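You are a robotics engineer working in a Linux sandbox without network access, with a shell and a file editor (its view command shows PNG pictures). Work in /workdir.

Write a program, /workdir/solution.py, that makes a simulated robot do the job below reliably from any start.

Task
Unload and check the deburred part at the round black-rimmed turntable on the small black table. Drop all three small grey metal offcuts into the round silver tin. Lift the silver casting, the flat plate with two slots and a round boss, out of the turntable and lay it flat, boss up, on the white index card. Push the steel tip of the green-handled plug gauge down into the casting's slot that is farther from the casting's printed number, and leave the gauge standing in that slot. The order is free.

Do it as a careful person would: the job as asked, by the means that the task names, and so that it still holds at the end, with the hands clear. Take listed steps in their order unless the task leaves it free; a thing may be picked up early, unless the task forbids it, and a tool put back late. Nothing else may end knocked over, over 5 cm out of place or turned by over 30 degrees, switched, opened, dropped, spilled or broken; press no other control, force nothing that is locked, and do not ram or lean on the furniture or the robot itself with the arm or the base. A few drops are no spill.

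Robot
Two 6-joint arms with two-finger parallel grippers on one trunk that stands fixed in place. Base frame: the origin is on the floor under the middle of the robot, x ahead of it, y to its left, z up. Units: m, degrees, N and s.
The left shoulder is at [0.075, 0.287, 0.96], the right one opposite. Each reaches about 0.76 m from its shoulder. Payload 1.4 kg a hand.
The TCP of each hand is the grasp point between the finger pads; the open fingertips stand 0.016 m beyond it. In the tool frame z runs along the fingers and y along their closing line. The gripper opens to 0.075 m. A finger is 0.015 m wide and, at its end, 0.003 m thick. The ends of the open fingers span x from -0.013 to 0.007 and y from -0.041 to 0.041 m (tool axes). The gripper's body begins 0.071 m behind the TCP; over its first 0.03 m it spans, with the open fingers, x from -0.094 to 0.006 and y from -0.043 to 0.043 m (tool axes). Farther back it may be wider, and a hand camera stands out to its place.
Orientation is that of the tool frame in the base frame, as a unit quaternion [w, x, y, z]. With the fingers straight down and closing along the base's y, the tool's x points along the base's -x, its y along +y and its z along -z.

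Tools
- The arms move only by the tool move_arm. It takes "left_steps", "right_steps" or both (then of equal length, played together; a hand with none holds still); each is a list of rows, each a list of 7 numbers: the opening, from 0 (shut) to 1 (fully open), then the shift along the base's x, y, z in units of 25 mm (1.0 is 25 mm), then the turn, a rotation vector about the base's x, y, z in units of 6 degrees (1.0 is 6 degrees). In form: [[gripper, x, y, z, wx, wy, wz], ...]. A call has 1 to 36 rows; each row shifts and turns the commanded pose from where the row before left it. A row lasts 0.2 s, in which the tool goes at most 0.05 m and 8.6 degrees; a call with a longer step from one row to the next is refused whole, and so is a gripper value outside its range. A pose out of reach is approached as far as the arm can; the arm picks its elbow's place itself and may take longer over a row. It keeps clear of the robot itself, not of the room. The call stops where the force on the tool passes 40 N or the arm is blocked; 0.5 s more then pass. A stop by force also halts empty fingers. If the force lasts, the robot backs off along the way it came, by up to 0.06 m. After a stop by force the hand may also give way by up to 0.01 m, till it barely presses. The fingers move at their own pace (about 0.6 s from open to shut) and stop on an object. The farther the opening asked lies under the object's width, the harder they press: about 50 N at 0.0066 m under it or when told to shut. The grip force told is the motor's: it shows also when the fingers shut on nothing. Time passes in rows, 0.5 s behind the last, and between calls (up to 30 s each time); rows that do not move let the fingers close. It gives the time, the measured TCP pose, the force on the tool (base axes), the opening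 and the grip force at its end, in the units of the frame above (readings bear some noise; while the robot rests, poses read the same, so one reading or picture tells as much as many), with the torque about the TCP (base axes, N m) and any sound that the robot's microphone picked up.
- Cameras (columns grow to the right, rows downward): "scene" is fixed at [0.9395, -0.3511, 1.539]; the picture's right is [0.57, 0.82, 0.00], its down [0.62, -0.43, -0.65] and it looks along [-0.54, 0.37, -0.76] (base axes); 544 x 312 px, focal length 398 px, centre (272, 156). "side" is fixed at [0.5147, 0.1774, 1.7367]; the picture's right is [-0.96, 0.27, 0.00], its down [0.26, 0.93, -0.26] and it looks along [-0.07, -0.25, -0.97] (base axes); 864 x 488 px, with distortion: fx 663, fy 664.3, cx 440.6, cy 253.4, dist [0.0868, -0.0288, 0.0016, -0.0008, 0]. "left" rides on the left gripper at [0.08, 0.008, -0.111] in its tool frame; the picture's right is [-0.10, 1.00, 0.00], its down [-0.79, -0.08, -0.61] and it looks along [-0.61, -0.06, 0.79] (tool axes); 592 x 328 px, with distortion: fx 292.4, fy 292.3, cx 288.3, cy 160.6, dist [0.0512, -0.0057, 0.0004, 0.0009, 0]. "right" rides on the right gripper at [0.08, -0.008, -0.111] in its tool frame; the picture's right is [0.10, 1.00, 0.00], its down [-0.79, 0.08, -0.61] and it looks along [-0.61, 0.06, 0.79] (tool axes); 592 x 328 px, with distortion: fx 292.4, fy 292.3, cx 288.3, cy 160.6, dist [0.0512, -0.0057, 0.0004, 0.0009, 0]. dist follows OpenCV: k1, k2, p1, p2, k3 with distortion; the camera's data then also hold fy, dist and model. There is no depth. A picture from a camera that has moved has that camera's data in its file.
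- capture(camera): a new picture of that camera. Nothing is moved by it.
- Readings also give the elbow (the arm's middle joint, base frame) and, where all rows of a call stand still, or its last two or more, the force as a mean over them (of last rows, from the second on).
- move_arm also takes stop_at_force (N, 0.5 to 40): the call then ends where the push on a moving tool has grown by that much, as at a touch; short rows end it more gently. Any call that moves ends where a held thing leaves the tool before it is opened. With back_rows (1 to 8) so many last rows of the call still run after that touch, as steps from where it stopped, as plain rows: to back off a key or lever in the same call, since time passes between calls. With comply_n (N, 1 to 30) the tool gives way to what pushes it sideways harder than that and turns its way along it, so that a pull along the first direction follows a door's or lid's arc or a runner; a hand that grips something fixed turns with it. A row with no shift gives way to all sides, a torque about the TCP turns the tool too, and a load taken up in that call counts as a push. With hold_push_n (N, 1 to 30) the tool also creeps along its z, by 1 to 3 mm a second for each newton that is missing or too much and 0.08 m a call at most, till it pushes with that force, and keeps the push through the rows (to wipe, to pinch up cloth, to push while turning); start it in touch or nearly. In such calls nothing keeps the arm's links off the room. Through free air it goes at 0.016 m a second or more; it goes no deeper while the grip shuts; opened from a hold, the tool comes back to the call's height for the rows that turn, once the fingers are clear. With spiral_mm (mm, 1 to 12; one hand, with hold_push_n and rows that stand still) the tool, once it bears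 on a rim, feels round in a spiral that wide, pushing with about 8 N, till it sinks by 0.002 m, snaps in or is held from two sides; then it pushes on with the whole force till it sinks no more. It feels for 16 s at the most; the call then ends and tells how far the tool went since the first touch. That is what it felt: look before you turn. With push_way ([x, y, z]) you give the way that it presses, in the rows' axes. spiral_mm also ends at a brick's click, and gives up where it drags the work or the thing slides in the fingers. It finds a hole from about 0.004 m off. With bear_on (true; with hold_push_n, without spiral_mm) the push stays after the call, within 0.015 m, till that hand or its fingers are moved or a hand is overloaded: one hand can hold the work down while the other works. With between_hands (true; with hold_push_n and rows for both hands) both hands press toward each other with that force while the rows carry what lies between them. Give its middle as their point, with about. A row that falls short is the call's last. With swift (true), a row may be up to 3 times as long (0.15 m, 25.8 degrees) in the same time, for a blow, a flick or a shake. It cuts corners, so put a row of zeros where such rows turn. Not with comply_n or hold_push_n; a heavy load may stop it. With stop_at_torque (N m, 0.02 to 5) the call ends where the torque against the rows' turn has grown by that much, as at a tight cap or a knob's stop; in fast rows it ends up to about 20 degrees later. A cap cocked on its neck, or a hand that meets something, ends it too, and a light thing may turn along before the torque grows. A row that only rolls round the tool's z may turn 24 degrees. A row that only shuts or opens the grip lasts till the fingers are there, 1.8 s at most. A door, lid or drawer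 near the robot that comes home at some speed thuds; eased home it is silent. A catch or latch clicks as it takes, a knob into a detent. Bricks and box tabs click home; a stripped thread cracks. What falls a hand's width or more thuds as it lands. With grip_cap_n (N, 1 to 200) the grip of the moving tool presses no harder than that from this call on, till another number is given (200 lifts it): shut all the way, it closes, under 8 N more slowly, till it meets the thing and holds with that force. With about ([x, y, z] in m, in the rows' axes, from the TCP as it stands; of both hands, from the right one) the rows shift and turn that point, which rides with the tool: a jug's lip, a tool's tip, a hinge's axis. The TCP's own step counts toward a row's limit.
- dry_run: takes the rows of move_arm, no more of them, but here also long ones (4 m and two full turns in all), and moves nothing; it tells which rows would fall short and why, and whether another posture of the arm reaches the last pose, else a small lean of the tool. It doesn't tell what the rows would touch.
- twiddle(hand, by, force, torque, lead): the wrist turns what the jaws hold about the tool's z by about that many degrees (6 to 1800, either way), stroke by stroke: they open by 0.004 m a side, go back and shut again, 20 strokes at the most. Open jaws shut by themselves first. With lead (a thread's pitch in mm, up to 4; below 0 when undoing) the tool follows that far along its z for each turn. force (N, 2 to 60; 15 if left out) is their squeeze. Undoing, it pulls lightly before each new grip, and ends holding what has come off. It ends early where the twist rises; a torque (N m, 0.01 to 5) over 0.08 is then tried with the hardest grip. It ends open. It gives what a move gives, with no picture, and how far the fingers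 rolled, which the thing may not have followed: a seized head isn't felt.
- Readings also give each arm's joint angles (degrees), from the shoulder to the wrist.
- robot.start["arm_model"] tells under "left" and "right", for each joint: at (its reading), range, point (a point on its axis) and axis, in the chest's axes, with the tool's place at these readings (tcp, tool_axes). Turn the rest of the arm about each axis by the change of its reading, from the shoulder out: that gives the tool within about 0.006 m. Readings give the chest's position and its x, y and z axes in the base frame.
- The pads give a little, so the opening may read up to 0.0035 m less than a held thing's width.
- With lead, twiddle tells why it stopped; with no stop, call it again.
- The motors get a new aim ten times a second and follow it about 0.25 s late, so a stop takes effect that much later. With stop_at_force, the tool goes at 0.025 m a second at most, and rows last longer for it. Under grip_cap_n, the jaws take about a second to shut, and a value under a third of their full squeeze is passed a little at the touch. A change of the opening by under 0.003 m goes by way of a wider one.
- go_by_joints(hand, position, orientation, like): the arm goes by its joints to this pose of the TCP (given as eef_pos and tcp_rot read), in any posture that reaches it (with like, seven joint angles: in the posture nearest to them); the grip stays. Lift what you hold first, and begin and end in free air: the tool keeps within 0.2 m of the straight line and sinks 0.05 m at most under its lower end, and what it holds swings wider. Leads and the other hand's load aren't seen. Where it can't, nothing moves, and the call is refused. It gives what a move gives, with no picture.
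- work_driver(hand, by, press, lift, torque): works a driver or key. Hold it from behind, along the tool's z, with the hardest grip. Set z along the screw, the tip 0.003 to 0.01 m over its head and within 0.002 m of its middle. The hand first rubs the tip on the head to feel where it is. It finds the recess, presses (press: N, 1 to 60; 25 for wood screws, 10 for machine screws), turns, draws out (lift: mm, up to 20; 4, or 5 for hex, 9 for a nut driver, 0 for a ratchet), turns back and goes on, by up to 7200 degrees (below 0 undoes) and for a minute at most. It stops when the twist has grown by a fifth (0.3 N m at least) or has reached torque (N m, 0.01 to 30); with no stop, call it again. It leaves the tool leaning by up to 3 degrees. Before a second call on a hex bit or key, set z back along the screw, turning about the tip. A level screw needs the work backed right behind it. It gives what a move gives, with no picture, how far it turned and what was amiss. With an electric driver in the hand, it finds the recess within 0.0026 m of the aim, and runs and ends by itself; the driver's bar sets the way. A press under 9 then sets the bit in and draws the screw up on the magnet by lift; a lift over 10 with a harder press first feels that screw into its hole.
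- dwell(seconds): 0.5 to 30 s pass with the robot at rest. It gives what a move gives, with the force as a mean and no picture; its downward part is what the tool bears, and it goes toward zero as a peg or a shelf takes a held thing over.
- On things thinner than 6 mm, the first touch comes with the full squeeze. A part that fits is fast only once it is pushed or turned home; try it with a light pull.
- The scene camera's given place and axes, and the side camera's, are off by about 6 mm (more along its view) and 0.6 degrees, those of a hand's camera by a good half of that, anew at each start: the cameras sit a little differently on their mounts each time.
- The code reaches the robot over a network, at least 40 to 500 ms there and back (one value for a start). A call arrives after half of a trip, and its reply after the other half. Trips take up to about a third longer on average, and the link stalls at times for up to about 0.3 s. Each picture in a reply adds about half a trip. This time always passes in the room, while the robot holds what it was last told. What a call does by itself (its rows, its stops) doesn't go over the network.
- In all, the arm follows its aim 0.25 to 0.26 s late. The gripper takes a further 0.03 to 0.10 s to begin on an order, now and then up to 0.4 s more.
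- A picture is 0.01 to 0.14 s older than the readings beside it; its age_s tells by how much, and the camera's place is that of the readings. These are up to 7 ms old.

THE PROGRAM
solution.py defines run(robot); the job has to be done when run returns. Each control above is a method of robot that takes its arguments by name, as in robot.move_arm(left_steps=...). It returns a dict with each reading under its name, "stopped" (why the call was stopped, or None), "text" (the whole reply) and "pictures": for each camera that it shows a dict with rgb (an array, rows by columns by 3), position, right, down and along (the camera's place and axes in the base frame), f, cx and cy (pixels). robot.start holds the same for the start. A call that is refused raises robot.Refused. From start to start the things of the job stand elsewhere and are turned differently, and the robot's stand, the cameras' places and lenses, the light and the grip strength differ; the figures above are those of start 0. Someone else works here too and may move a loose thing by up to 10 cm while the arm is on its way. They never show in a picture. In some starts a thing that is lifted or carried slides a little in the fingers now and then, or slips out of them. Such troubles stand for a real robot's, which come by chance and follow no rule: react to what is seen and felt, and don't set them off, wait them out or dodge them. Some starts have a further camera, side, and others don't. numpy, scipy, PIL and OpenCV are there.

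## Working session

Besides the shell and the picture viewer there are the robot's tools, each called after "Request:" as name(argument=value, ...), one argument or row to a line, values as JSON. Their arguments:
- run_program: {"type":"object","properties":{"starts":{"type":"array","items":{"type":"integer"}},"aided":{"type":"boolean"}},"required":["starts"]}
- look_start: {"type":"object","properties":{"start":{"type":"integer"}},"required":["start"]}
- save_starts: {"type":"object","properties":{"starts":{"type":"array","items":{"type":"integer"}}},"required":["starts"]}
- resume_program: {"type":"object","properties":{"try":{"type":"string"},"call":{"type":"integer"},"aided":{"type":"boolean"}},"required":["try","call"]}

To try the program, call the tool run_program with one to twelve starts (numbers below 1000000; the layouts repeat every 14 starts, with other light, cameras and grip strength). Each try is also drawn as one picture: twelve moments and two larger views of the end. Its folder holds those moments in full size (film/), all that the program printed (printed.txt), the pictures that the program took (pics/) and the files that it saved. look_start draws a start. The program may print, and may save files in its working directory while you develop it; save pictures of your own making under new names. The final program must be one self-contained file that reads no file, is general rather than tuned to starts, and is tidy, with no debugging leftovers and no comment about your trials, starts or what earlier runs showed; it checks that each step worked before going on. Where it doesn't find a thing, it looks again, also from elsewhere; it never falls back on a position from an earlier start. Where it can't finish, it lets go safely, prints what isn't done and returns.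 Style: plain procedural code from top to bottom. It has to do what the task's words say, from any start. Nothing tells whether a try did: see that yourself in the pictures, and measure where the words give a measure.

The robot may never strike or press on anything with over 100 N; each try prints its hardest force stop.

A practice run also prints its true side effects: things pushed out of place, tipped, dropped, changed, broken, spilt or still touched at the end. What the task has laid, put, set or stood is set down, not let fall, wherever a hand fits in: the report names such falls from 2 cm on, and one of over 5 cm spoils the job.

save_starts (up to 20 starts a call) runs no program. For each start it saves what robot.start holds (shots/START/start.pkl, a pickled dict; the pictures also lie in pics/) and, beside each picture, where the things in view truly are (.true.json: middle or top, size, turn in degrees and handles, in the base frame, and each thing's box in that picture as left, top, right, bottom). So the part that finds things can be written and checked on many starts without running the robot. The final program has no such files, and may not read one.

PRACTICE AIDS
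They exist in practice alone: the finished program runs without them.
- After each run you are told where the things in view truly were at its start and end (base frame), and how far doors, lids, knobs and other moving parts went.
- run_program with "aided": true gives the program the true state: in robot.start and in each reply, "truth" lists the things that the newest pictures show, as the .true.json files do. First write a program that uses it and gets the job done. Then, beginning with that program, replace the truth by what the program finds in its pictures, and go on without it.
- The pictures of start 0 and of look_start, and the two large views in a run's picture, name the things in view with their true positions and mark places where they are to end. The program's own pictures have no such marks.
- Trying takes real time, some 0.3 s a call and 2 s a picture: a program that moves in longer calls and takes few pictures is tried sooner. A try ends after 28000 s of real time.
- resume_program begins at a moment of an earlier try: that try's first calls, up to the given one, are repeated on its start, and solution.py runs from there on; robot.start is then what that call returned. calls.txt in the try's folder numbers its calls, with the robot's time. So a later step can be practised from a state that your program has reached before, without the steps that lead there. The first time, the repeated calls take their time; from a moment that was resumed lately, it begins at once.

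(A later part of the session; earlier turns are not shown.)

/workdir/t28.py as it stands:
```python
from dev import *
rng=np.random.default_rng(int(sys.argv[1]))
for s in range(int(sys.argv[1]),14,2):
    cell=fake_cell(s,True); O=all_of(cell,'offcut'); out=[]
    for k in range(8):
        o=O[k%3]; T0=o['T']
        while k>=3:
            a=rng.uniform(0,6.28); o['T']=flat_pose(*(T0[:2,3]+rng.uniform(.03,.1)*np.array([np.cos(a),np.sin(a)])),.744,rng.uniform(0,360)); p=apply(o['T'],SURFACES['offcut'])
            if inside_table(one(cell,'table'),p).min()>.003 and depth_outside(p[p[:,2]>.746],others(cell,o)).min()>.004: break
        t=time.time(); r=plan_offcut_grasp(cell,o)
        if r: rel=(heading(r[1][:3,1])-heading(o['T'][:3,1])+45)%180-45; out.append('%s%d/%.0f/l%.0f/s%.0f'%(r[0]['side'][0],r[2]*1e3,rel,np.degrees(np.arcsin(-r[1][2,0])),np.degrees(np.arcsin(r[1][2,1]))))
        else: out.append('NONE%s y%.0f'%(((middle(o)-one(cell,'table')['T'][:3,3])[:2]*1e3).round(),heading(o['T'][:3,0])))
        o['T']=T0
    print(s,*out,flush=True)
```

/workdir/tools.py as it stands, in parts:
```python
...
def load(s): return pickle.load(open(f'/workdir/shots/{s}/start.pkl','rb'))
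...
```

```bash
cd /workdir && python3 - <<'E'
import glob
for d in sorted(glob.glob('runs/031*')):
    calls=[l.split() for l in open(d+'/calls.txt')]
    pics=sorted(f.split('/')[-1][:-4] for f in glob.glob(d+'/pics/*.png'))
    pics=[p.split('_') for p in pics if not p.startswith('000')]
    caps=sum(c[3]=='capture' for c in calls)
    s=''.join({'left':'l','right':'r','scene':'S','side':''}[p[1]] for p in pics)
    print(d[-2:],caps,len(pics),s)
E
```

```text
44 100 100 rrlSlSllrSrrrSrrlSllSlrSlrSlrSlrSlSrSrrSrSrSrSrrSlrSlrSlrSlrSlrSlrSlrSlrSS
46 112 112 rrlSlSllrSrrrSrrrrrllSrSrrlSllSlrSlrSlrSlrSlSrSrrSrSrSrSrrSlrSlrSlrSlrSlrSlrSlrSlrSS
47 115 115 rrlSlSllrSrrrSrrlSllSrrrlllSlSllSlrSlrSlrSlrSlSrSrrSrSrSrSrrSlrSlrSlrSlrSlrSlrSlrSlrSS
50 100 100 rrlSlSllrSrrrSrrlSllSlrSlrSlrSlrSlSrSrrSrSrSrSrrSlrSlrSlrSlrSlrSlrSlrSlrSS
53 112 112 rrlSlSlrSrrrSrrrrrlllSlSlllSllSlrSlrSlrSlrSlSrSrrSrSrSrSrrSlrSlrSlrSlrSlrSlrSlrSlrSS
56 104 104 rrlSlSllrSrrrSrrlSllSlrSlrSlrSlrSlSrSrrSrSrSrSrrSlrSlrSlrSlrSlrSlrSlrSlrSlrSS
57 100 100 rrlSlSllrSrrrSrrlSllSlrSlrSlrSlrSlSrSrrSrSrSrSrrSlrSlrSlrSlrSlrSlrSlrSlrSS
59 100 100 rrlSlSlllSllrSrrlSllSlrSlrSlrSlrSlSrSrrSrSrSrSrrSlrSlrSlrSlrSlrSlrSlrSlrSS
62 107 107 rrlSlSlSllrSrrrSrrlSllSlrSlrSlrSlrSlSrSrrSrSrSrSrrSlrSlrSlrSlrSlrSlrSlrSlrSlrSS
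63 108 108 rrlSlSllrSrrrSrrlSllSlrSlrSlrSlrSlSrSrrSrSrSrSrrSlrSlrSlrSlrSlrSlrSlrSlrSlrSlrSS
65 106 106 rrlSlSllrSrSrrrSrSrrlSllSlrSlrSlrSlrSlSrSrrSrSrSrSrrSlrSlrSlrSlrSlrSlrSlrSlrSS
66 122 122 rrlSlSllrSrrrSrrlSllSlrSlrSlrSlrSlSrSrrrrllSrSrrrrllSrSrrSrSrSrSrrSlrSlrSlrSlrSlrSlrSlrSlrSS
```

```bash
cd /workdir && cat > t46.py <<'E'
import sys,glob,json,cv2,numpy as np
rows=[]
for s,x,y,lo,hi in (('46',.52,-.03,0,8),('47',.58,.02,4,12),('53',.55,-.07,0,8),('62',.58,-.03,0,8),('65',.49,0,0,8)):
    tiles=[]
    for f in sorted(glob.glob(f'runs/031_start{s}/pics/*_side.png'))[lo:hi]:
        im=cv2.imread(f); j=json.load(open(f[:-4]+'.json'))
        p=np.array([x,y,.76])-j['position']; z=p@j['along']
        u,v=j['cx']+j['f']*(p@j['right'])/z,j['cy']+j['f']*(p@j['down'])/z
        r=int(.24*j['f']/z)
        t=cv2.resize(cv2.getRectSubPix(im,(2*r,2*r),(float(u),float(v))),(250,250),interpolation=cv2.INTER_AREA)
        cv2.putText(t,s+':'+f.split('/')[-1][:3],(5,15),0,.5,(0,255,255),1); tiles.append(t)
    rows.append(np.hstack(tiles))
cv2.imwrite('v/seq.png',np.vstack(rows))
E
python3 t46.py
```

```text
(no output)
```

View /workdir/v/seq.png

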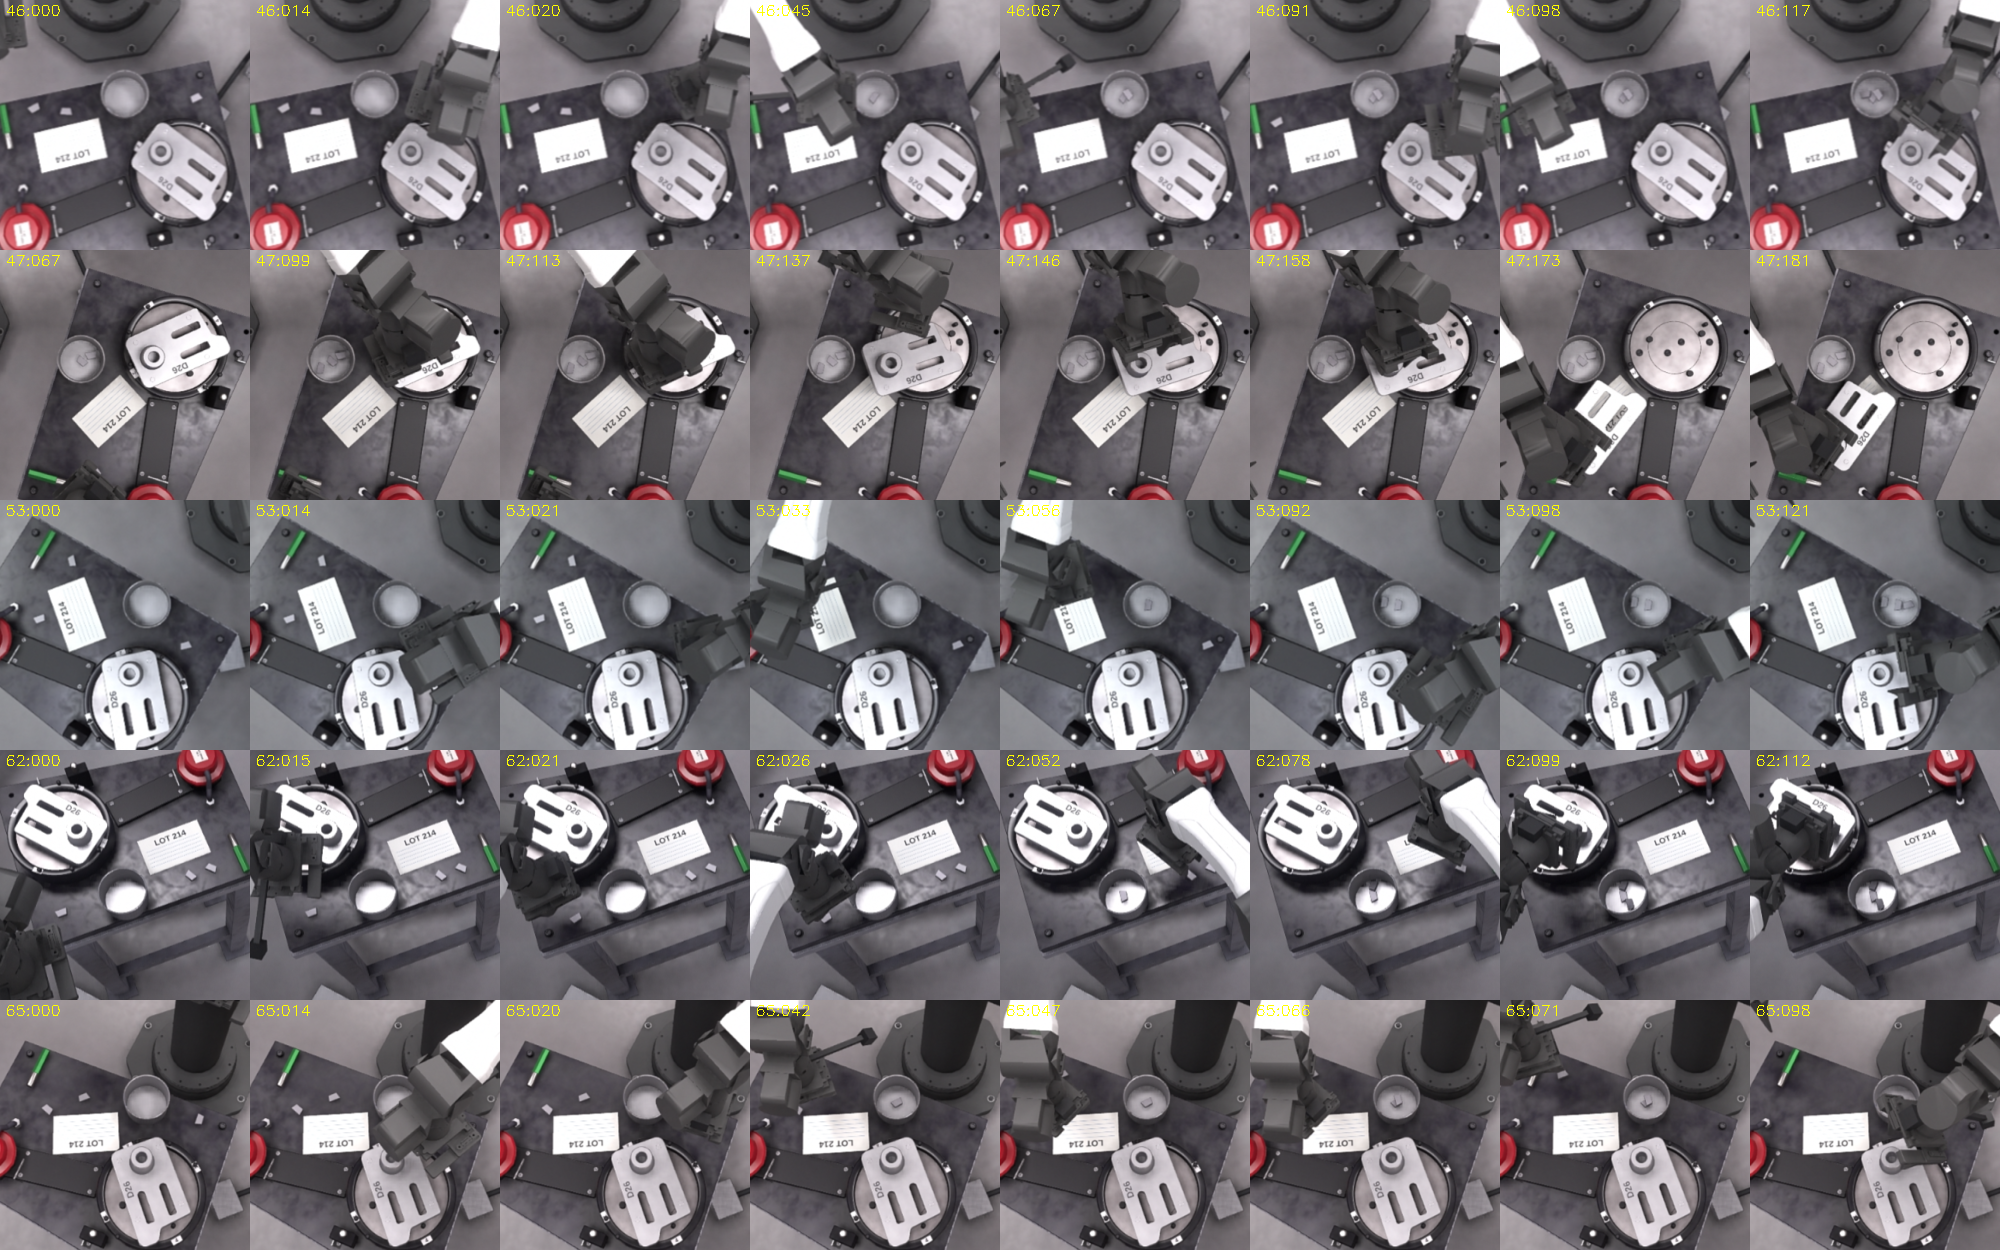

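```bash
cd /workdir && cp solution.py solution_run31.py && cp -r src src_run31 && head -20 dev.py && (timeout 550 python3 t28.py 0 > /tmp/o0.txt 2>&1 & timeout 550 python3 t28.py 1 > /tmp/o1.txt 2>&1; wait); cat /tmp/o0.txt /tmp/o1.txt | cut -c1-220; cmp solution.py runs/031_start66/solution.py && echo same
```

```text
import glob,time,sys,pickle,json
exec(''.join(open(f).read() for f in sorted(glob.glob('/workdir/src/[0-9]_*.py'))))
from tools import load,truth,sheet,save,up,gam,rd
np.set_printoptions(precision=2,suppress=True,linewidth=200,legacy='1.25')
def overlay(view,things,k=2,box=None,g=.7,occ=()):
    im=up(gam(view['rgb'],g),k).copy(); im[up(view['valid'].astype(np.uint8),k)==0]//=2
    for t in things:
        e=edge_points(view,t,[*things,*occ],3)
        for p in e['pixels']: cv2.circle(im,tuple(int(x) for x in ((p+.5)*k-.5).round()),0,(255,0,0) if t.get('kind')=='table' else (255,255,0),-1)
    if box is not None:
        P=(project(view,box)*k).astype(int); a=np.maximum(P.min(0),0); b=P.max(0); im=im[a[1]:b[1],a[0]:b[0]]
    return im
NAMES={'finished casting':'casting','index card':'card','offcut tin':'tin','sprue offcut':'offcut','plug gauge':'gauge'}
def true_list(tr): return [(NAMES[t['name']],np.array(t['centre']),t['yaw']) for t in tr if t['name'] in NAMES]
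import copy
def unstrip(c):
    c=copy.deepcopy(c)
    for t in c['things']: t['model']=MODELS[t['kind']]
    for a in c['arms'].values(): a['held']=None if a['held'] is None else c['things'][a['held']]
    return c
0 r34/0/l0/s0 r34/0/l0/s0 l34/0/l8/s0 r34/0/l16/s0 r34/0/l16/s0 l34/0/l-8/s0 r34/0/l16/s0 r26/0/l16/s6
2 r34/0/l8/s0 r34/0/l0/s0 l34/0/l16/s0 r34/0/l8/s0 r34/0/l8/s0 l26/24/l-16/s0 r26/0/l0/s0 r34/0/l0/s0
4 r34/0/l0/s0 r34/0/l8/s0 l34/0/l8/s0 r26/0/l8/s0 r26/0/l0/s0 l34/-12/l40/s0 r34/-12/l16/s0 r34/0/l16/s0
6 r34/0/l8/s0 r34/0/l8/s0 l34/0/l16/s0 r34/0/l-8/s6 r34/0/l24/s0 l34/24/l48/s6 r34/0/l8/s0 r34/0/l32/s0
8 r34/0/l24/s0 r34/0/l8/s0 l34/0/l24/s0 l34/0/l40/s0 r34/0/l24/s0 l34/0/l0/s0 r34/0/l32/s0 r34/0/l16/s0
10 r34/0/l8/s0 r34/0/l16/s0 l36/90/l0/s0 r34/0/l16/s0 r34/0/l8/s0 l34/0/l16/s0 r34/0/l24/s0 r34/12/l-8/s-6
12 r34/0/l0/s0 r34/0/l0/s0 l34/0/l8/s0 r34/0/l0/s0 r34/0/l0/s0 l34/0/l-8/s0 r34/0/l0/s0 r26/24/l-16/s0
1 r34/0/l8/s0 r34/-12/l-8/s0 l34/-0/l0/s0 r34/0/l24/s0 r34/12/l16/s0 l34/0/l48/s0 r34/0/l32/s0 l34/12/l32/s0
3 r34/0/l0/s0 l34/0/l16/s0 l34/12/l48/s0 r34/0/l16/s0 r34/-12/l-8/s0 l34/0/l0/s0 r34/0/l0/s0 r36/90/l32/s0
5 r34/0/l0/s0 r34/0/l24/s0 l34/0/l16/s0 r34/12/l0/s0 r34/-12/l-24/s0 l34/0/l0/s0 r34/0/l0/s0 r36/90/l32/s0
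7 r34/0/l8/s0 r34/0/l24/s0 l26/0/l-16/s0 r34/12/l0/s0 r36/90/l24/s0 l34/-0/l0/s0 r26/12/l24/s0 r34/0/l24/s0
9 r34/0/l0/s0 r34/0/l0/s0 l34/0/l8/s0 r34/0/l24/s0 r34/-0/l8/s0 l34/0/l0/s0 r34/0/l0/s0 r34/0/l16/s0
11 r34/0/l0/s0 r34/12/l32/s0 l34/0/l32/s0 r34/0/l8/s0 r34/0/l16/s0 r34/0/l16/s0 r34/0/l0/s0 r34/0/l16/s0
13 r34/0/l8/s0 r34/0/l8/s0 l34/0/l40/s0 r34/12/l8/s0 r36/102/l-16/s0 l34/0/l16/s0 r34/0/l16/s0 r36/78/l-8/s0
same
```

Request:
run_program(
  starts=[68,69],
  aided=false,
)

```text
start 68: the program ran to its end; ended at 410 s after 220 calls; force stops 0; side effects: none; picture: runs/032_start68/film.png
truly, at the start (base frame, m): sprue offcut middle [0.473, -0.191, 0.744], turned -135.0 degrees; offcut tin middle [0.463, -0.018, 0.765], turned -135.0 degrees; sprue offcut middle [0.458, -0.142, 0.744], turned -37.0 degrees; sprue offcut middle [0.496, 0.121, 0.744], turned 68.0 degrees; finished casting middle [0.619, 0.065, 0.819], turned -135.0 degrees; index card middle [0.561, -0.123, 0.741], turned 109.0 degrees; plug gauge middle [0.488, -0.251, 0.747], turned -85.0 degrees; deburred slot top [0.623, 0.098, 0.797], turned -135.0 degrees; black turntable middle [0.62, 0.066, 0.763], turned to -0.0 degrees (shut 0.0, open 360.0)
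truly, at the end (base frame, m): sprue offcut middle [0.45, -0.031, 0.751], turned -159.0 degrees; offcut tin middle [0.463, -0.018, 0.765], turned -135.0 degrees; sprue offcut middle [0.476, -0.019, 0.75], turned -41.0 degrees; sprue offcut middle [0.453, -0.012, 0.748], turned -19.0 degrees; finished casting middle [0.547, -0.119, 0.765], turned -95.0 degrees; index card middle [0.561, -0.123, 0.741], turned 109.0 degrees; plug gauge middle [0.529, -0.093, 0.785], turned 117.0 degrees; deburred slot top [0.529, -0.093, 0.742], turned -95.0 degrees; black turntable middle [0.62, 0.066, 0.763], turned to 0.0 degrees (shut 0.0, open 360.0)
truly, parts that move: black turntable turns from 0 (shut) to 360 (open) degrees: -0 at the start, -0 to -0 on the way, 0 at the end
Done: the offcuts are in the tin, the casting is on the card, the gauge stands in its slot.

start 69: the program ran to its end; ended at 542 s after 286 calls; force stops 0; side effects: job card was pushed out of place; picture: runs/032_start69/film.png
truly, at the start (base frame, m): sprue offcut middle [0.544, -0.191, 0.744], turned -135.0 degrees; offcut tin middle [0.534, -0.018, 0.765], turned -135.0 degrees; sprue offcut middle [0.531, -0.147, 0.744], turned -103.0 degrees; sprue offcut middle [0.584, 0.128, 0.744], turned 129.0 degrees; finished casting middle [0.69, 0.065, 0.819], turned -135.0 degrees; index card middle [0.636, -0.117, 0.741], turned 115.0 degrees; plug gauge middle [0.559, -0.251, 0.747], turned -85.0 degrees; deburred slot top [0.694, 0.098, 0.797], turned -135.0 degrees
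truly, at the end (base frame, m): sprue offcut middle [0.55, 0.004, 0.754], turned 32.0 degrees; offcut tin middle [0.534, -0.018, 0.765], turned -135.0 degrees; sprue offcut middle [0.551, -0.019, 0.748], turned -174.0 degrees; sprue offcut middle [0.526, -0.015, 0.748], turned 94.0 degrees; finished casting middle [0.596, -0.169, 0.765], turned -30.0 degrees; index card middle [0.6, -0.195, 0.741], turned 155.0 degrees; plug gauge middle [0.566, -0.176, 0.785], turned 179.0 degrees; deburred slot top [0.564, -0.174, 0.742], turned -30.0 degrees
truly, parts that move: black turntable turns from 0 (shut) to 360 (open) degrees: -0 at the start, -0 to -0 on the way, 0 at the end
Done: the offcuts are in the tin, the casting is on the card, the gauge stands in its slot.
```

```bash
cd /workdir && python3 - <<'E'
import sys,glob,json,cv2,numpy as np
tiles=[]
for f in sorted(glob.glob(f'runs/032_start69/pics/*_side.png'))[:24]:
    im=cv2.imread(f); j=json.load(open(f[:-4]+'.json'))
    p=np.array([.62,-.08,.76])-j['position']; z=p@j['along']
    u,v=j['cx']+j['f']*(p@j['right'])/z,j['cy']+j['f']*(p@j['down'])/z
    r=int(.23*j['f']/z)
    t=cv2.resize(cv2.getRectSubPix(im,(2*r,2*r),(float(u),float(v))),(300,300),interpolation=cv2.INTER_AREA)
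    cv2.putText(t,f.split('/')[-1][:3],(5,15),0,.5,(0,255,255),1); tiles.append(t)
cv2.imwrite('v/seq.png',np.vstack([np.hstack(tiles[i:i+6]) for i in range(0,len(tiles),6)]))
pics=sorted(f.split('/')[-1][:-4] for f in glob.glob('runs/032_start69/pics/*.png'))
print(' '.join(p[:3]+p[4].replace('s','S') for p in pics if 'side' not in p))
E
```

```text
000l 000r 000S 005r 007r 012l 013S 018l 019S 022l 029l 039r 040S 045r 060r 068r 069S 073r 081r 090l 091S 094l 104l 105S 116r 118r 121r 123r 128l 131l 132S 139r 140S 143r 152r 153S 178l 179r 180S 197l 198r 199S 216l 217r 218S 220l 221r 222S 226l 227S 233r 234S 237r 243r 244S 250l 251r 252S 256l 257r 258S 265l 266r 267S 270l 271r 272S 275l 276r 277S 280l 281r 282S 285l 286r 287S 290l 291r 292S 295l 296r 297S 300l 301r 302S 306l 307r 308S 312S
```

View /workdir/v/seq.png

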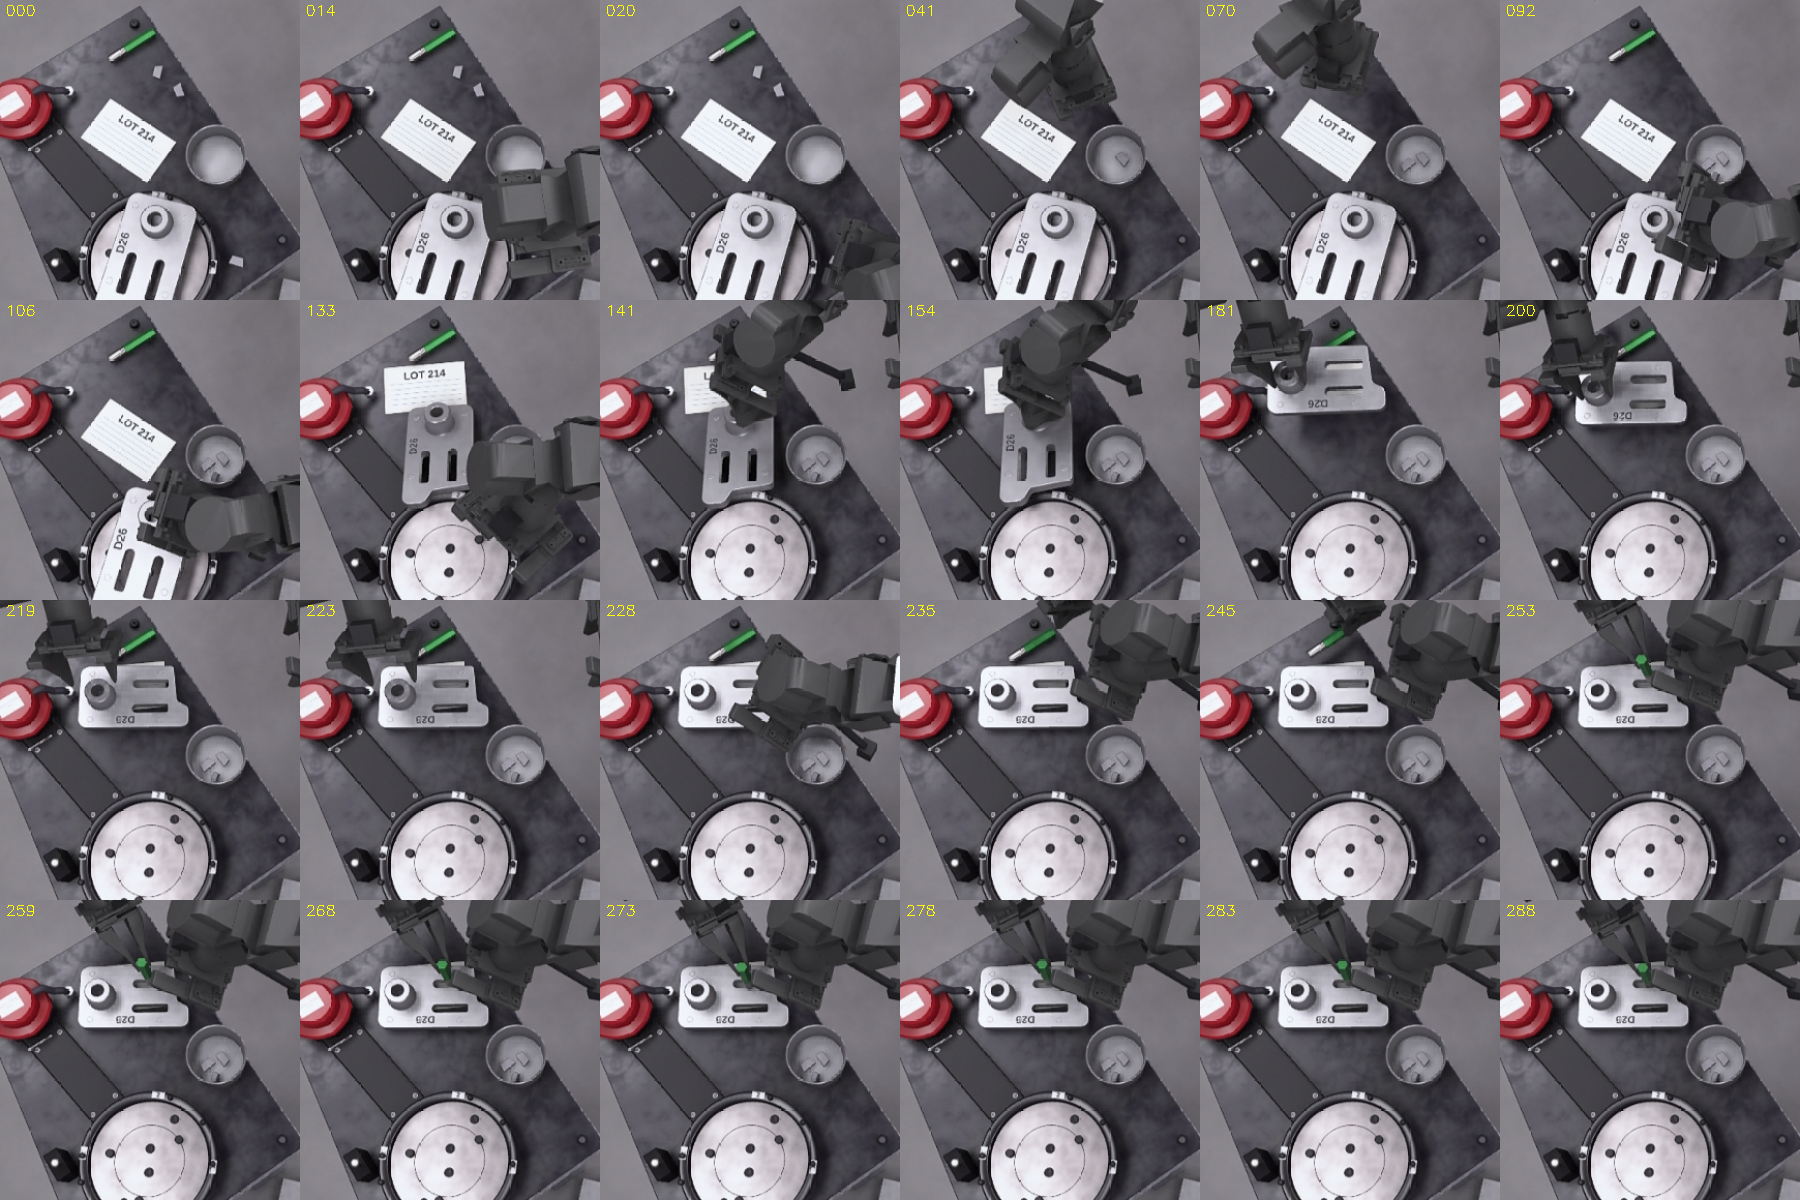

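```bash
cd /workdir; sed -n 92,125p runs/032_start69/calls.txt | tr '\n' ';'; ls runs/032_start69/film; grep -l -E "LOST|lost" runs/*/dbg.txt | wc -l; sed -n 1,122p src/debug.py | grep -n -i -E "lost|!!" 
```

```text
92 207.8 s go_by_joints;93 208.6 s go_by_joints;94 214.5 s move_arm;95 218.8 s move_arm;96 218.9 s capture;97 222.9 s move_arm;98 223.0 s capture;99 228.1 s move_arm;100 228.2 s capture;101 234.5 s move_arm;102 234.6 s capture;103 241.6 s move_arm;104 248.1 s move_arm;105 249.3 s move_arm;106 249.4 s capture;107 255.1 s move_arm;108 255.2 s capture;109 256.0 s capture;110 256.1 s capture;111 291.2 s move_arm;112 298.6 s move_arm;113 299.9 s move_arm;114 300.8 s move_arm;115 300.9 s capture;116 302.0 s capture;117 302.2 s capture;118 304.2 s move_arm;119 304.3 s capture;120 307.6 s move_arm;121 308.7 s move_arm;122 310.1 s move_arm;123 311.0 s go_by_joints;124 311.8 s go_by_joints;125 312.6 s go_by_joints;00_0s.png
01_52s.png
02_91s.png
03_132s.png
04_198s.png
05_256s.png
06_332s.png
07_418s.png
08_486s.png
09_509s.png
10_523s.png
11_542s.png
0
18:            except s.Refused as e: P('!! REFUSED',n,str(e)[:100]); raise
23:                if r['stopped'] or extra: P('!!',' | '.join(extra)[:300])
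```

```bash
cd /workdir && sed -n 140,378p src/3_motion.py
```

```text
# ---------------------------------------------------------------- moving

def take_readings(cell, reply):
    """Note the arms' readings; fingers that have closed much further have lost what they held."""
    for side, arm in cell["arms"].items():
        w, x, y, z = reply[side + "_tcp_rot"]
        arm.update(read=pose(reply[side + "_eef_pos"], Rotation.from_quat([x, y, z, w]).as_matrix()),
                   width=reply[side + "_gripper_width"], posture=list(reply[side + "_joint angles"]))
        if arm["held"] and arm["width"] < GRIP_WIDTHS[arm["held"]["kind"]][0]:
            arm["held"]["fallen"] = True
            arm.update(held=None, load=0)
        if arm["held"]:
            arm["held"]["T"] = true_pose(arm) @ arm["grip"]


def leading(arm, share):
    """The command that bears a share of the load's weight with the hand where it is."""
    joints = joints_for(arm, arm["read"])
    return link_frames(arm, joints + arm["bias"] - share * sag(arm, joints))[-1]


def go_by_joints(robot, arm, aim):
    x, y, z, w = Rotation.from_matrix(aim[:3, :3]).as_quat().tolist()
    return robot.go_by_joints(hand=arm["side"], position=aim[:3, 3].tolist(), orientation=[w, x, y, z],
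                              like=arm["posture"])


def order(robot, arm, aims):
    """The one call that takes the command through some poses.

    A load hangs so far below its command that move_arm takes the arm for blocked, so it goes by the joints.
    """
    if arm["load"]:
        with suppress(robot.Refused):
            return go_by_joints(robot, arm, aims[-1])
    rows = [[arm["opening"] / FULL_OPENING, *(step[:3] / 0.025), *(np.degrees(step[3:]) / 6)]
            for step in map(step_between, [arm["command"], *aims], aims)]
    return robot.move_arm(**{arm["side"] + "_steps": np.array(rows).tolist()}, grip_cap_n=arm["squeeze"])


def send(cell, arm, aims):
    """Command a series of poses; tells whether they were run through with nothing lost on the way."""
    robot, held, size = cell["robot"], arm["held"], 2 if arm["load"] else 36
    with suppress(robot.Refused):
        for part in (aims[first:first + size] for first in range(0, len(aims), size)):
            reply, arm["command"] = order(robot, arm, part), part[-1]
            take_readings(cell, reply)
            if reply["stopped"] or "out of reach" in reply["text"]:
                # The command is no longer known, so it is set anew to hold the hand where it is.
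                arm["command"] = leading(arm, 1)
                take_readings(cell, go_by_joints(robot, arm, arm["command"]))
                return False
            if arm["held"] is not held:
                return False
        return True
    return False


def path_length(start, end):
    """The length of a step, with a degree counted as 5 mm."""
    step = step_between(start, end)
    return max(np.linalg.norm(step[:3]), np.degrees(np.linalg.norm(step[3:])) * 0.005)


def straight(start, end, spacing=0.015):
    step, count = step_between(start, end), int(path_length(start, end) / spacing) + 1
    return [nudge(start, step * k / count) for k in range(1, count + 1)]


def follow(cell, arm, path, pace, learn=True):
    """Run along poses as they are read, at most pace a row, leading each joint by its friction, bias and sag."""
    path, pace = [arm["read"], *path], min(pace, 0.012) if arm["load"] else pace
    joints = joints_for(arm, np.array(path))
    # Shoulder and elbow turn 3 degrees a row at most, or the hand dips under its way.
    lengths = np.maximum(list(map(path_length, path, path[1:])), np.abs(np.diff(joints.T[1:3])).max(0) * pace / 3)
    marks = np.cumsum([0, *lengths + 1e-9])
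    stops = [marks[-1]]
    while stops[0] > 0:
        stops.insert(0, stops[0] - min(pace, 0.0015 + marks[-1] - stops[0], 0.004 + 0.7 * stops[0]))
    reached, way, aims = joints[0], np.zeros(6), [arm["command"]]
    lead = joints_for(arm, arm["command"]) - reached + sag(arm, reached)
    for stop in stops[1:]:
        wanted = np.array([np.interp(stop, marks, angles) for angles in joints.T])
        moving = np.abs(wanted - reached) > 0.08 * FRICTION
        way, reached = np.where(moving, np.sign(wanted - reached), way), np.where(moving, wanted, reached)
        lead = np.where(moving, way * arm["friction"] * (1 + arm["load"] / 12) + arm["bias"], lead)
        aims += straight(aims[-1], link_frames(arm, reached + lead - sag(arm, reached))[-1], 0.04)
    done = send(cell, arm, aims[1:])
    arm["way"] = np.where(way, way, arm["way"])
    if done and learn:
        short = np.clip(reached - joints_for(arm, arm["read"]), -3, 3) * np.abs(way)
        friction = np.clip(arm["friction"] + 0.4 * way * short, 0.3 * FRICTION, 2 * FRICTION)
        bias = np.clip(arm["bias"] + short - way * (friction - arm["friction"]), -MOST_BIAS, MOST_BIAS)
        arm.update(friction=friction, bias=bias)
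    return done


MISS_WEIGHTS = np.diag([1, 1, 1, 0.05, 0.05, 0.05])


def correction(arm, miss, weights):
    """The pose that makes up for a miss with few joints, since each may overshoot, most if it turns back."""
    joints, options = joints_for(arm, arm["read"]), []
    effects = weights @ np.radians(jacobian(arm, joints))
    for used in list(product((0, 1), repeat=6))[1:]:
        change = np.linalg.lstsq(effects * used, miss, rcond=1e-6)[0]
        doubt = FRICTION * np.where(change * arm["way"] < 0, 0.25, 0.08) * used + 0.1 * np.abs(change)
        options.append((((effects @ change - miss) ** 2).sum() + ((effects * doubt) ** 2).sum(), change))
    return link_frames(arm, joints + min(options, key=lambda option: option[0])[1])[-1]


def settle(cell, arm, goal, within, weights=MISS_WEIGHTS):
    """Close in on a true pose through free air until the readings agree; fails if it stays well off."""
    aim = as_read(arm, goal)
    for tries_left in range(6, -1, -1):
        miss = weights @ step_between(arm["read"], aim)
        if np.linalg.norm(miss) < within or not tries_left:
            break
        if not follow(cell, arm, [correction(arm, miss, weights)], 0.005):
            return False
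    if np.linalg.norm(miss) > within + 0.004:
        arm.update(friction=FRICTION, bias=np.zeros(6))    # what was learnt against an obstacle is wrong
    return np.linalg.norm(miss) <= within + 0.004


def move_straight(cell, arm, goal, pace=0.008, within=None, weights=MISS_WEIGHTS):
    """Go straight to a true pose; without a tolerance the hand may meet something at the end."""
    done = follow(cell, arm, straight(arm["read"], as_read(arm, goal)), pace, learn=within is not None)
    return done and (within is None or settle(cell, arm, goal, within, weights))


def set_opening(cell, arm, opening, squeeze=FULL_SQUEEZE):
    if opening != arm["opening"]:
        arm.update(opening=opening, squeeze=squeeze)
        send(cell, arm, [arm["command"]])


def backed_off(T, height):
    """A hand pose drawn back to a height above itself, halfway between upward and along the fingers."""
    way = UP - T[:3, 2]
    return pose(way / way[2] * height) @ T


def withdraw(cell, arm, height):
    move_straight(cell, arm, backed_off(true_pose(arm), height), 0.012)


def other_arm(cell, arm):
    return cell["arms"]["left" if arm["side"] == "right" else "right"]


def parking_pose(cell, arm):
    y = one(cell, "table")["T"][1, 3] + 0.13 if arm["side"] == "left" else -0.42
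    return pose((0.27, y, 0.98)) @ hand_pose(0, 0)


def obstacles(cell, arm, without=None, parked=False):
    """All that an arm has to keep clear of, the other arm as it stands or parked."""
    other = other_arm(cell, arm)
    return [*others(cell, arm["held"], without), *cell["room"],
            *arm_body(other, parking_pose(cell, other) if parked else None)]


def air_over_table(cell):
    """The layer in which a thing may turn up that someone has moved."""
    return dict(kind="air", model=MODELS["air"], T=one(cell, "table")["T"])


def routes(arm, start, end):
    """Ways between two poses as they are read: straight ones, then by the joints, ever higher."""
    line = straight(start, end)
    part = np.arange(1, len(line) + 1) / len(line)
    hump = np.clip(np.minimum(part, 1 - part) * 4, 0, 1) ** 0.6
    first, last = joints_for(arm, start), joints_for(arm, end)
    for height in (0, 0.015, 0.03, 0.05, 0.08, 0.12, 0.18):
        if np.abs(first - last).max() < 90:
            yield [raised(T, height * h) for T, h in zip(line, hump)]
        lift = np.array([0, -110 * height, 0, 0, 0, 0])
        yield [link_frames(arm, first + k * (last - first) + h * lift)[-1] for k, h in zip(part, hump)]


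def let_down(start, path, is_free):
    """A way brought as low as it stays free, without steep steps and never below both of its ends."""
    given = np.array([T[2, 3] for T in (start, *path)])
    least, steps = given.copy(), np.arange(len(given))
    for k, T in enumerate(path[:-1], 1):
        heights = np.arange(min(given[0], given[-1]), given[k], 0.005)
        least[k] = next((z for z in heights if is_free(raised(T, z - given[k]))), given[k])
    smooth = (least - 0.006 * np.abs(steps[:, None] - steps)).max(1)
    return [raised(T, change) for T, change in zip(path, np.minimum(smooth - given, 0)[1:])]


def travel(cell, arm, goal, low=False, within=0.003):
    """Take the hand to a true pose by a way that keeps clear of everything; a load is kept low, in case it slips."""
    things, end = obstacles(cell, arm) + ([] if low else [air_over_table(cell)]), as_read(arm, goal)
    margin, pace = (0.012, 0.02) if low else (0.022, 0.038)

    def gaps(T):
        return gaps_to(things, arm, nudge(T, hand_error(arm, T)), arm["width"], arm["held"])

    # Near its ends a way may be as close to a thing as they are, but it may end inside nothing except air.
    floor = [-np.inf if thing["kind"] == "air" else 0.002 for thing in things]
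    ends = [(arm["read"], gaps(arm["read"])), (end, np.maximum(gaps(end), floor))]

    def spare_room(T):
        return (gaps(T) - np.min([g - 0.002 + 0.2 * distance(T, E) for E, g in ends], 0).clip(max=margin)).min()

    least_range = min(0, range_left(arm, arm["read"]))
    best, most = None, -0.004
    for path in routes(arm, arm["read"], end):
        if range_left(arm, np.array(path)).min() >= least_range:
            spare = min(map(spare_room, path))
            if spare > most:
                best, most = path, spare
            if spare >= 0:
                break
    if best and low:
        best = let_down(arm["read"], best, lambda T: range_left(arm, T) >= least_range and spare_room(T) >= 0.003)
    return best is not None and follow(cell, arm, best, pace) and settle(cell, arm, goal, within)


def best_option(options, penalty):
    """Of options given as (cost, ...), the least sum of cost and penalty and its option; None if all are barred."""
    best, least = None, np.inf
    for cost, *option in sorted(options, key=lambda option: option[0]):
        if cost >= least:
            break
        total = cost + penalty(*option)
        if total < least:
            best, least = option, total
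    return least, best


def tightness(gap, least, enough):
    """A penalty for a narrow gap."""
    return np.where(gap < least, np.inf, 3 * (np.maximum(enough - gap, 0) / (enough - least)) ** 2)
```

```bash
cd /workdir && grep -h -o -E "!! .{0,90}" runs/*/dbg.txt | sed -E 's/[0-9.]+/N/g' | sort | uniq -c | sort -rn | head -12; sed -n 1,60p src/debug.py | cut -c1-220
```

```text
    123 !! stopped in row N (left hand): the arm was blocked; the commanded pose is now the measured 
     80 !! None stops so far: N
     64 !! stopped in row N (left hand): the arm was blocked; the commanded pose is now the measured
     13 !! None right hand out of reach, approached as far as the arm can: row N (row N: the arm woul
      7 !! stopped in row N (right hand): the held thing left the tool; the commanded pose is now the
      4 !! stopped in row N (left hand): the held thing left the tool; the commanded pose is now the
      3 !! stopped in row N (left hand): the held thing left the tool; the commanded pose is now the 
      1 !! stopped (left hand): the held thing left the tool; the commanded pose is now the measured 
      1 !! right hand out of reach, approached as far as the arm can: row N (row N: the arm would m
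      1 !! heard: thud, thud | stopped in row N (right hand): the held thing left the tool; the comm
      1 !! heard: thud, thud
      1 !! heard: thud


# ================= debug hooks
import pickle, time, traceback, sys, copy
np.set_printoptions(precision=1, suppress=True, linewidth=220, legacy='1.25')
DBG = dict(calls=0, clock=0, pics=0, truth=None, depth=0, log=[], t0=time.time(), cell=None, moves=[])
NAMES={'finished casting':'casting','index card':'card','offcut tin':'tin','sprue offcut':'offcut','plug gauge':'gauge'}
DBGF=open('dbg.txt','w')
def P(*a): print('[%d]'%DBG['calls'], ' '*DBG['depth'], *a, file=DBGF, flush=True)
def mm(s): return '%s %s'%(np.array(s[:3])*1e3, np.degrees(s[3:]))
class Proxy:
    def __init__(s, r):
        s.r=r; s.start=r.start; s.Refused=r.Refused
        if OPT.get('noside') and 'pictures' in s.start: s.start['pictures'].pop('side',None)
    def __getattr__(s, n):
        def f(**k):
            try: r=getattr(s.r,n)(**k)
            except s.Refused as e: P('!! REFUSED',n,str(e)[:100]); raise
            DBG['calls']+=1; DBG['clock']=r.get('clock',DBG['clock'])
            if r.get('truth'): DBG['truth']=r['truth']
            if n!='capture':
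                extra=[l for l in r['text'].split('\n') if not l.startswith(('left_','right_','clock','chest')) and 'joints allow' not in l and not l.strip().startswith('stops so far') and l.strip()]
                if r['stopped'] or extra: P('!!',' | '.join(extra)[:300])
                DBG['moves'].append((DBG['calls'],k,{a:b for a,b in r.items() if a not in('text','truth','pictures')}))
            return r
        return f
def strip(cell):
    def th(t): return t and {k:v for k,v in t.items() if k!='model'}
    c={k:v for k,v in cell.items() if k not in('robot','things','arms','room')}
    c['things']=[th(t) for t in cell['things']]; c['room']=cell['room']
    c['arms']={s:dict(a,held=next((i for i,t in enumerate(cell['things']) if t is a['held']),None)) for s,a in cell['arms'].items()}
    return copy.deepcopy(c)
def unstrip(c,robot):
    c=copy.deepcopy(c); c['robot']=robot
    for t in c['things']: t['model']=MODELS[t['kind']]
    for a in c['arms'].values(): a['held']=None if a['held'] is None else c['things'][a['held']]
    return c
def centre_of(t): return apply(t['T'],UP*.023) if t['kind']=='casting' else apply(t['T'],UP*.025) if t['kind']=='tin' else middle(t)
def vs_truth(t):
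    if not DBG['truth'] or 'offset' not in DBG: return ''
    c=[(np.array(x['centre'])+DBG['offset'],x) for x in DBG['truth'] if NAMES.get(x['name'])==t['kind']]
    if not c: return 'unseen'
    p,x=min(c,key=lambda c:np.linalg.norm(c[0]-centre_of(t)))
    return 'err%s yaw %.0f/%s tilt %.1f/%s'%((centre_of(t)-p)*1e3,heading(t['T'][:3,0]),x['yaw'],tilt(t['T']),x['tilt'])
def show(cell):
    for t in cell['things']: P('  .',t['kind'],(centre_of(t)*1e3).round(),'sure' if t['sure'] else 'UNSURE','%.2f'%t.get('support',0),vs_truth(t))
def trace(name, after=None, before=None):
    f=globals()[name]
    def g(*a,**k):
        if before: before(*a,**k)
        DBG['depth']+=1
        try: r=f(*a,**k)
        finally: DBG['depth']-=1
        if after: after(r,*a,**k)
        else: P(name,'->',r if isinstance(r,(bool,np.bool_,type(None),float,int)) else type(r).__name__)
        return r
    globals()[name]=g
def t_view(v,cell,arm):
    e=hand_error(arm,arm['read']); DBG['pics']+=1
    sup=' '.join('%s %.2f/%d'%(t['kind'][:3],*s) for t in cell['things'] for s in [support([v],[t],others(cell,t))] if s[1]>3)
```

```bash
cd /workdir && for f in $(grep -l "left the tool" runs/*/dbg.txt); do d=$(dirname $f); grep -n "left the tool" $f | while IFS=: read n rest; do c=$(echo "$rest" | grep -o -E "^\[[0-9]+\]" | tr -d '[]'); tk=$(head -$n $f | grep -E "take" | tail -1 | sed 's/  */ /g' | cut -c1-70); tc=$(echo $tk | grep -o -E "^\[[0-9]+\]" | tr -d '[]'); echo "$d call $c t=$(awk -v c=$c '$1==c{print $2}' $d/calls.txt) taken t=$(awk -v c=$tc '$1==c{print $2}' $d/calls.txt) $tk"; done; done; grep -n -E "MOVED" runs/02[5-9]*/dbg.txt runs/030*/dbg.txt | sed 's/  */ /g' | cut -c1-130 | head -30
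```

```text
runs/015_start0 call 123 t=296.6 taken t=294.1 [122] take gauge True w 14.8 err[-1.7 0.4 0. ] yaw -12/-85.0 tilt 90.0
runs/015_start0 call 125 t=299.0 taken t=294.1 [122] take gauge True w 14.8 err[-1.7 0.4 0. ] yaw -12/-85.0 tilt 90.0
runs/015_start13 call 83 t=218.2 taken t=203.1 [76] take casting True w 39.7 err[ 0.4 -2.1 0.2] yaw -135/-135.0 tilt 
runs/017_start0 call 76 t=198.6 taken t=190.9 [73] take casting True w 39.7 err[-1.1 -1.5 -0.2] yaw -136/-135.0 tilt
runs/017_start11 call 80 t=205.0 taken t=199.0 [78] take casting True w 39.8 err[-0.7 -1.1 -1.4] yaw -134/-135.0 tilt
runs/017_start11 call 121 t=313.2 taken t=283.6 [107] take casting True w 39.7 err[-1.4 -1. 0. ] yaw -136/-136.0 tilt 
runs/019_start20 call 424 t=783.9 taken t=773.4 [418] take gauge True w 14.8 err[ 2. -0.7 -0.1] yaw -134/-31.0 tilt 90
runs/019_start27 call 79 t=211.5 taken t=201.8 [74] take casting True w 39.4 err[-0.6 -1.7 -0.2] yaw -132/-135.0 tilt
runs/023_start24 call 207 t=431.1 taken t=421.4 [202] take gauge True w 14.6 err[-0.3 -0.5 -0.2] yaw 134/-134.0 tilt 9
runs/028_start32 call 184 t=367.5 taken t=357.7 [179] take gauge True w 15.0 F [-2.4 -1.7 2.5]
runs/029_start181920 call 83 t=200.0 taken t=194.9 [78] take casting True w 40.0 F [-5.3 3.8 2. ]
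runs/029_start181920 call 125 t=304.9 taken t=293.2 [113] take casting True w 39.5 F [-4.6 2.6 1.4]
runs/029_start181920 call 230 t=507.6 taken t=502.3 [225] take gauge True w 14.9 F [-0.9 -0.8 2.3]
runs/029_start181920 call 299 t=644.4 taken t=632.8 [293] take gauge True w 14.7 F [ 0.8 -0.6 1.8]
runs/030_start43 call 95 t=211.2 taken t=198.1 [81] take casting True w 39.0 F [-0.6 -0.9 0.7]
runs/030_start45 call 188 t=436.2 taken t=418.9 [184] take gauge True w 14.8 F [-1.2 -0.1 0.8]
runs/025_start26/dbg.txt:75:[51] MOVED
runs/028_start19/dbg.txt:70:[49] MOVED
runs/028_start34/dbg.txt:92:[80] MOVED
runs/029_start41/dbg.txt:198:[219] MOVED
runs/030_start45/dbg.txt:171:[148] MOVED
runs/030_start51/dbg.txt:53:[28] MOVED
```

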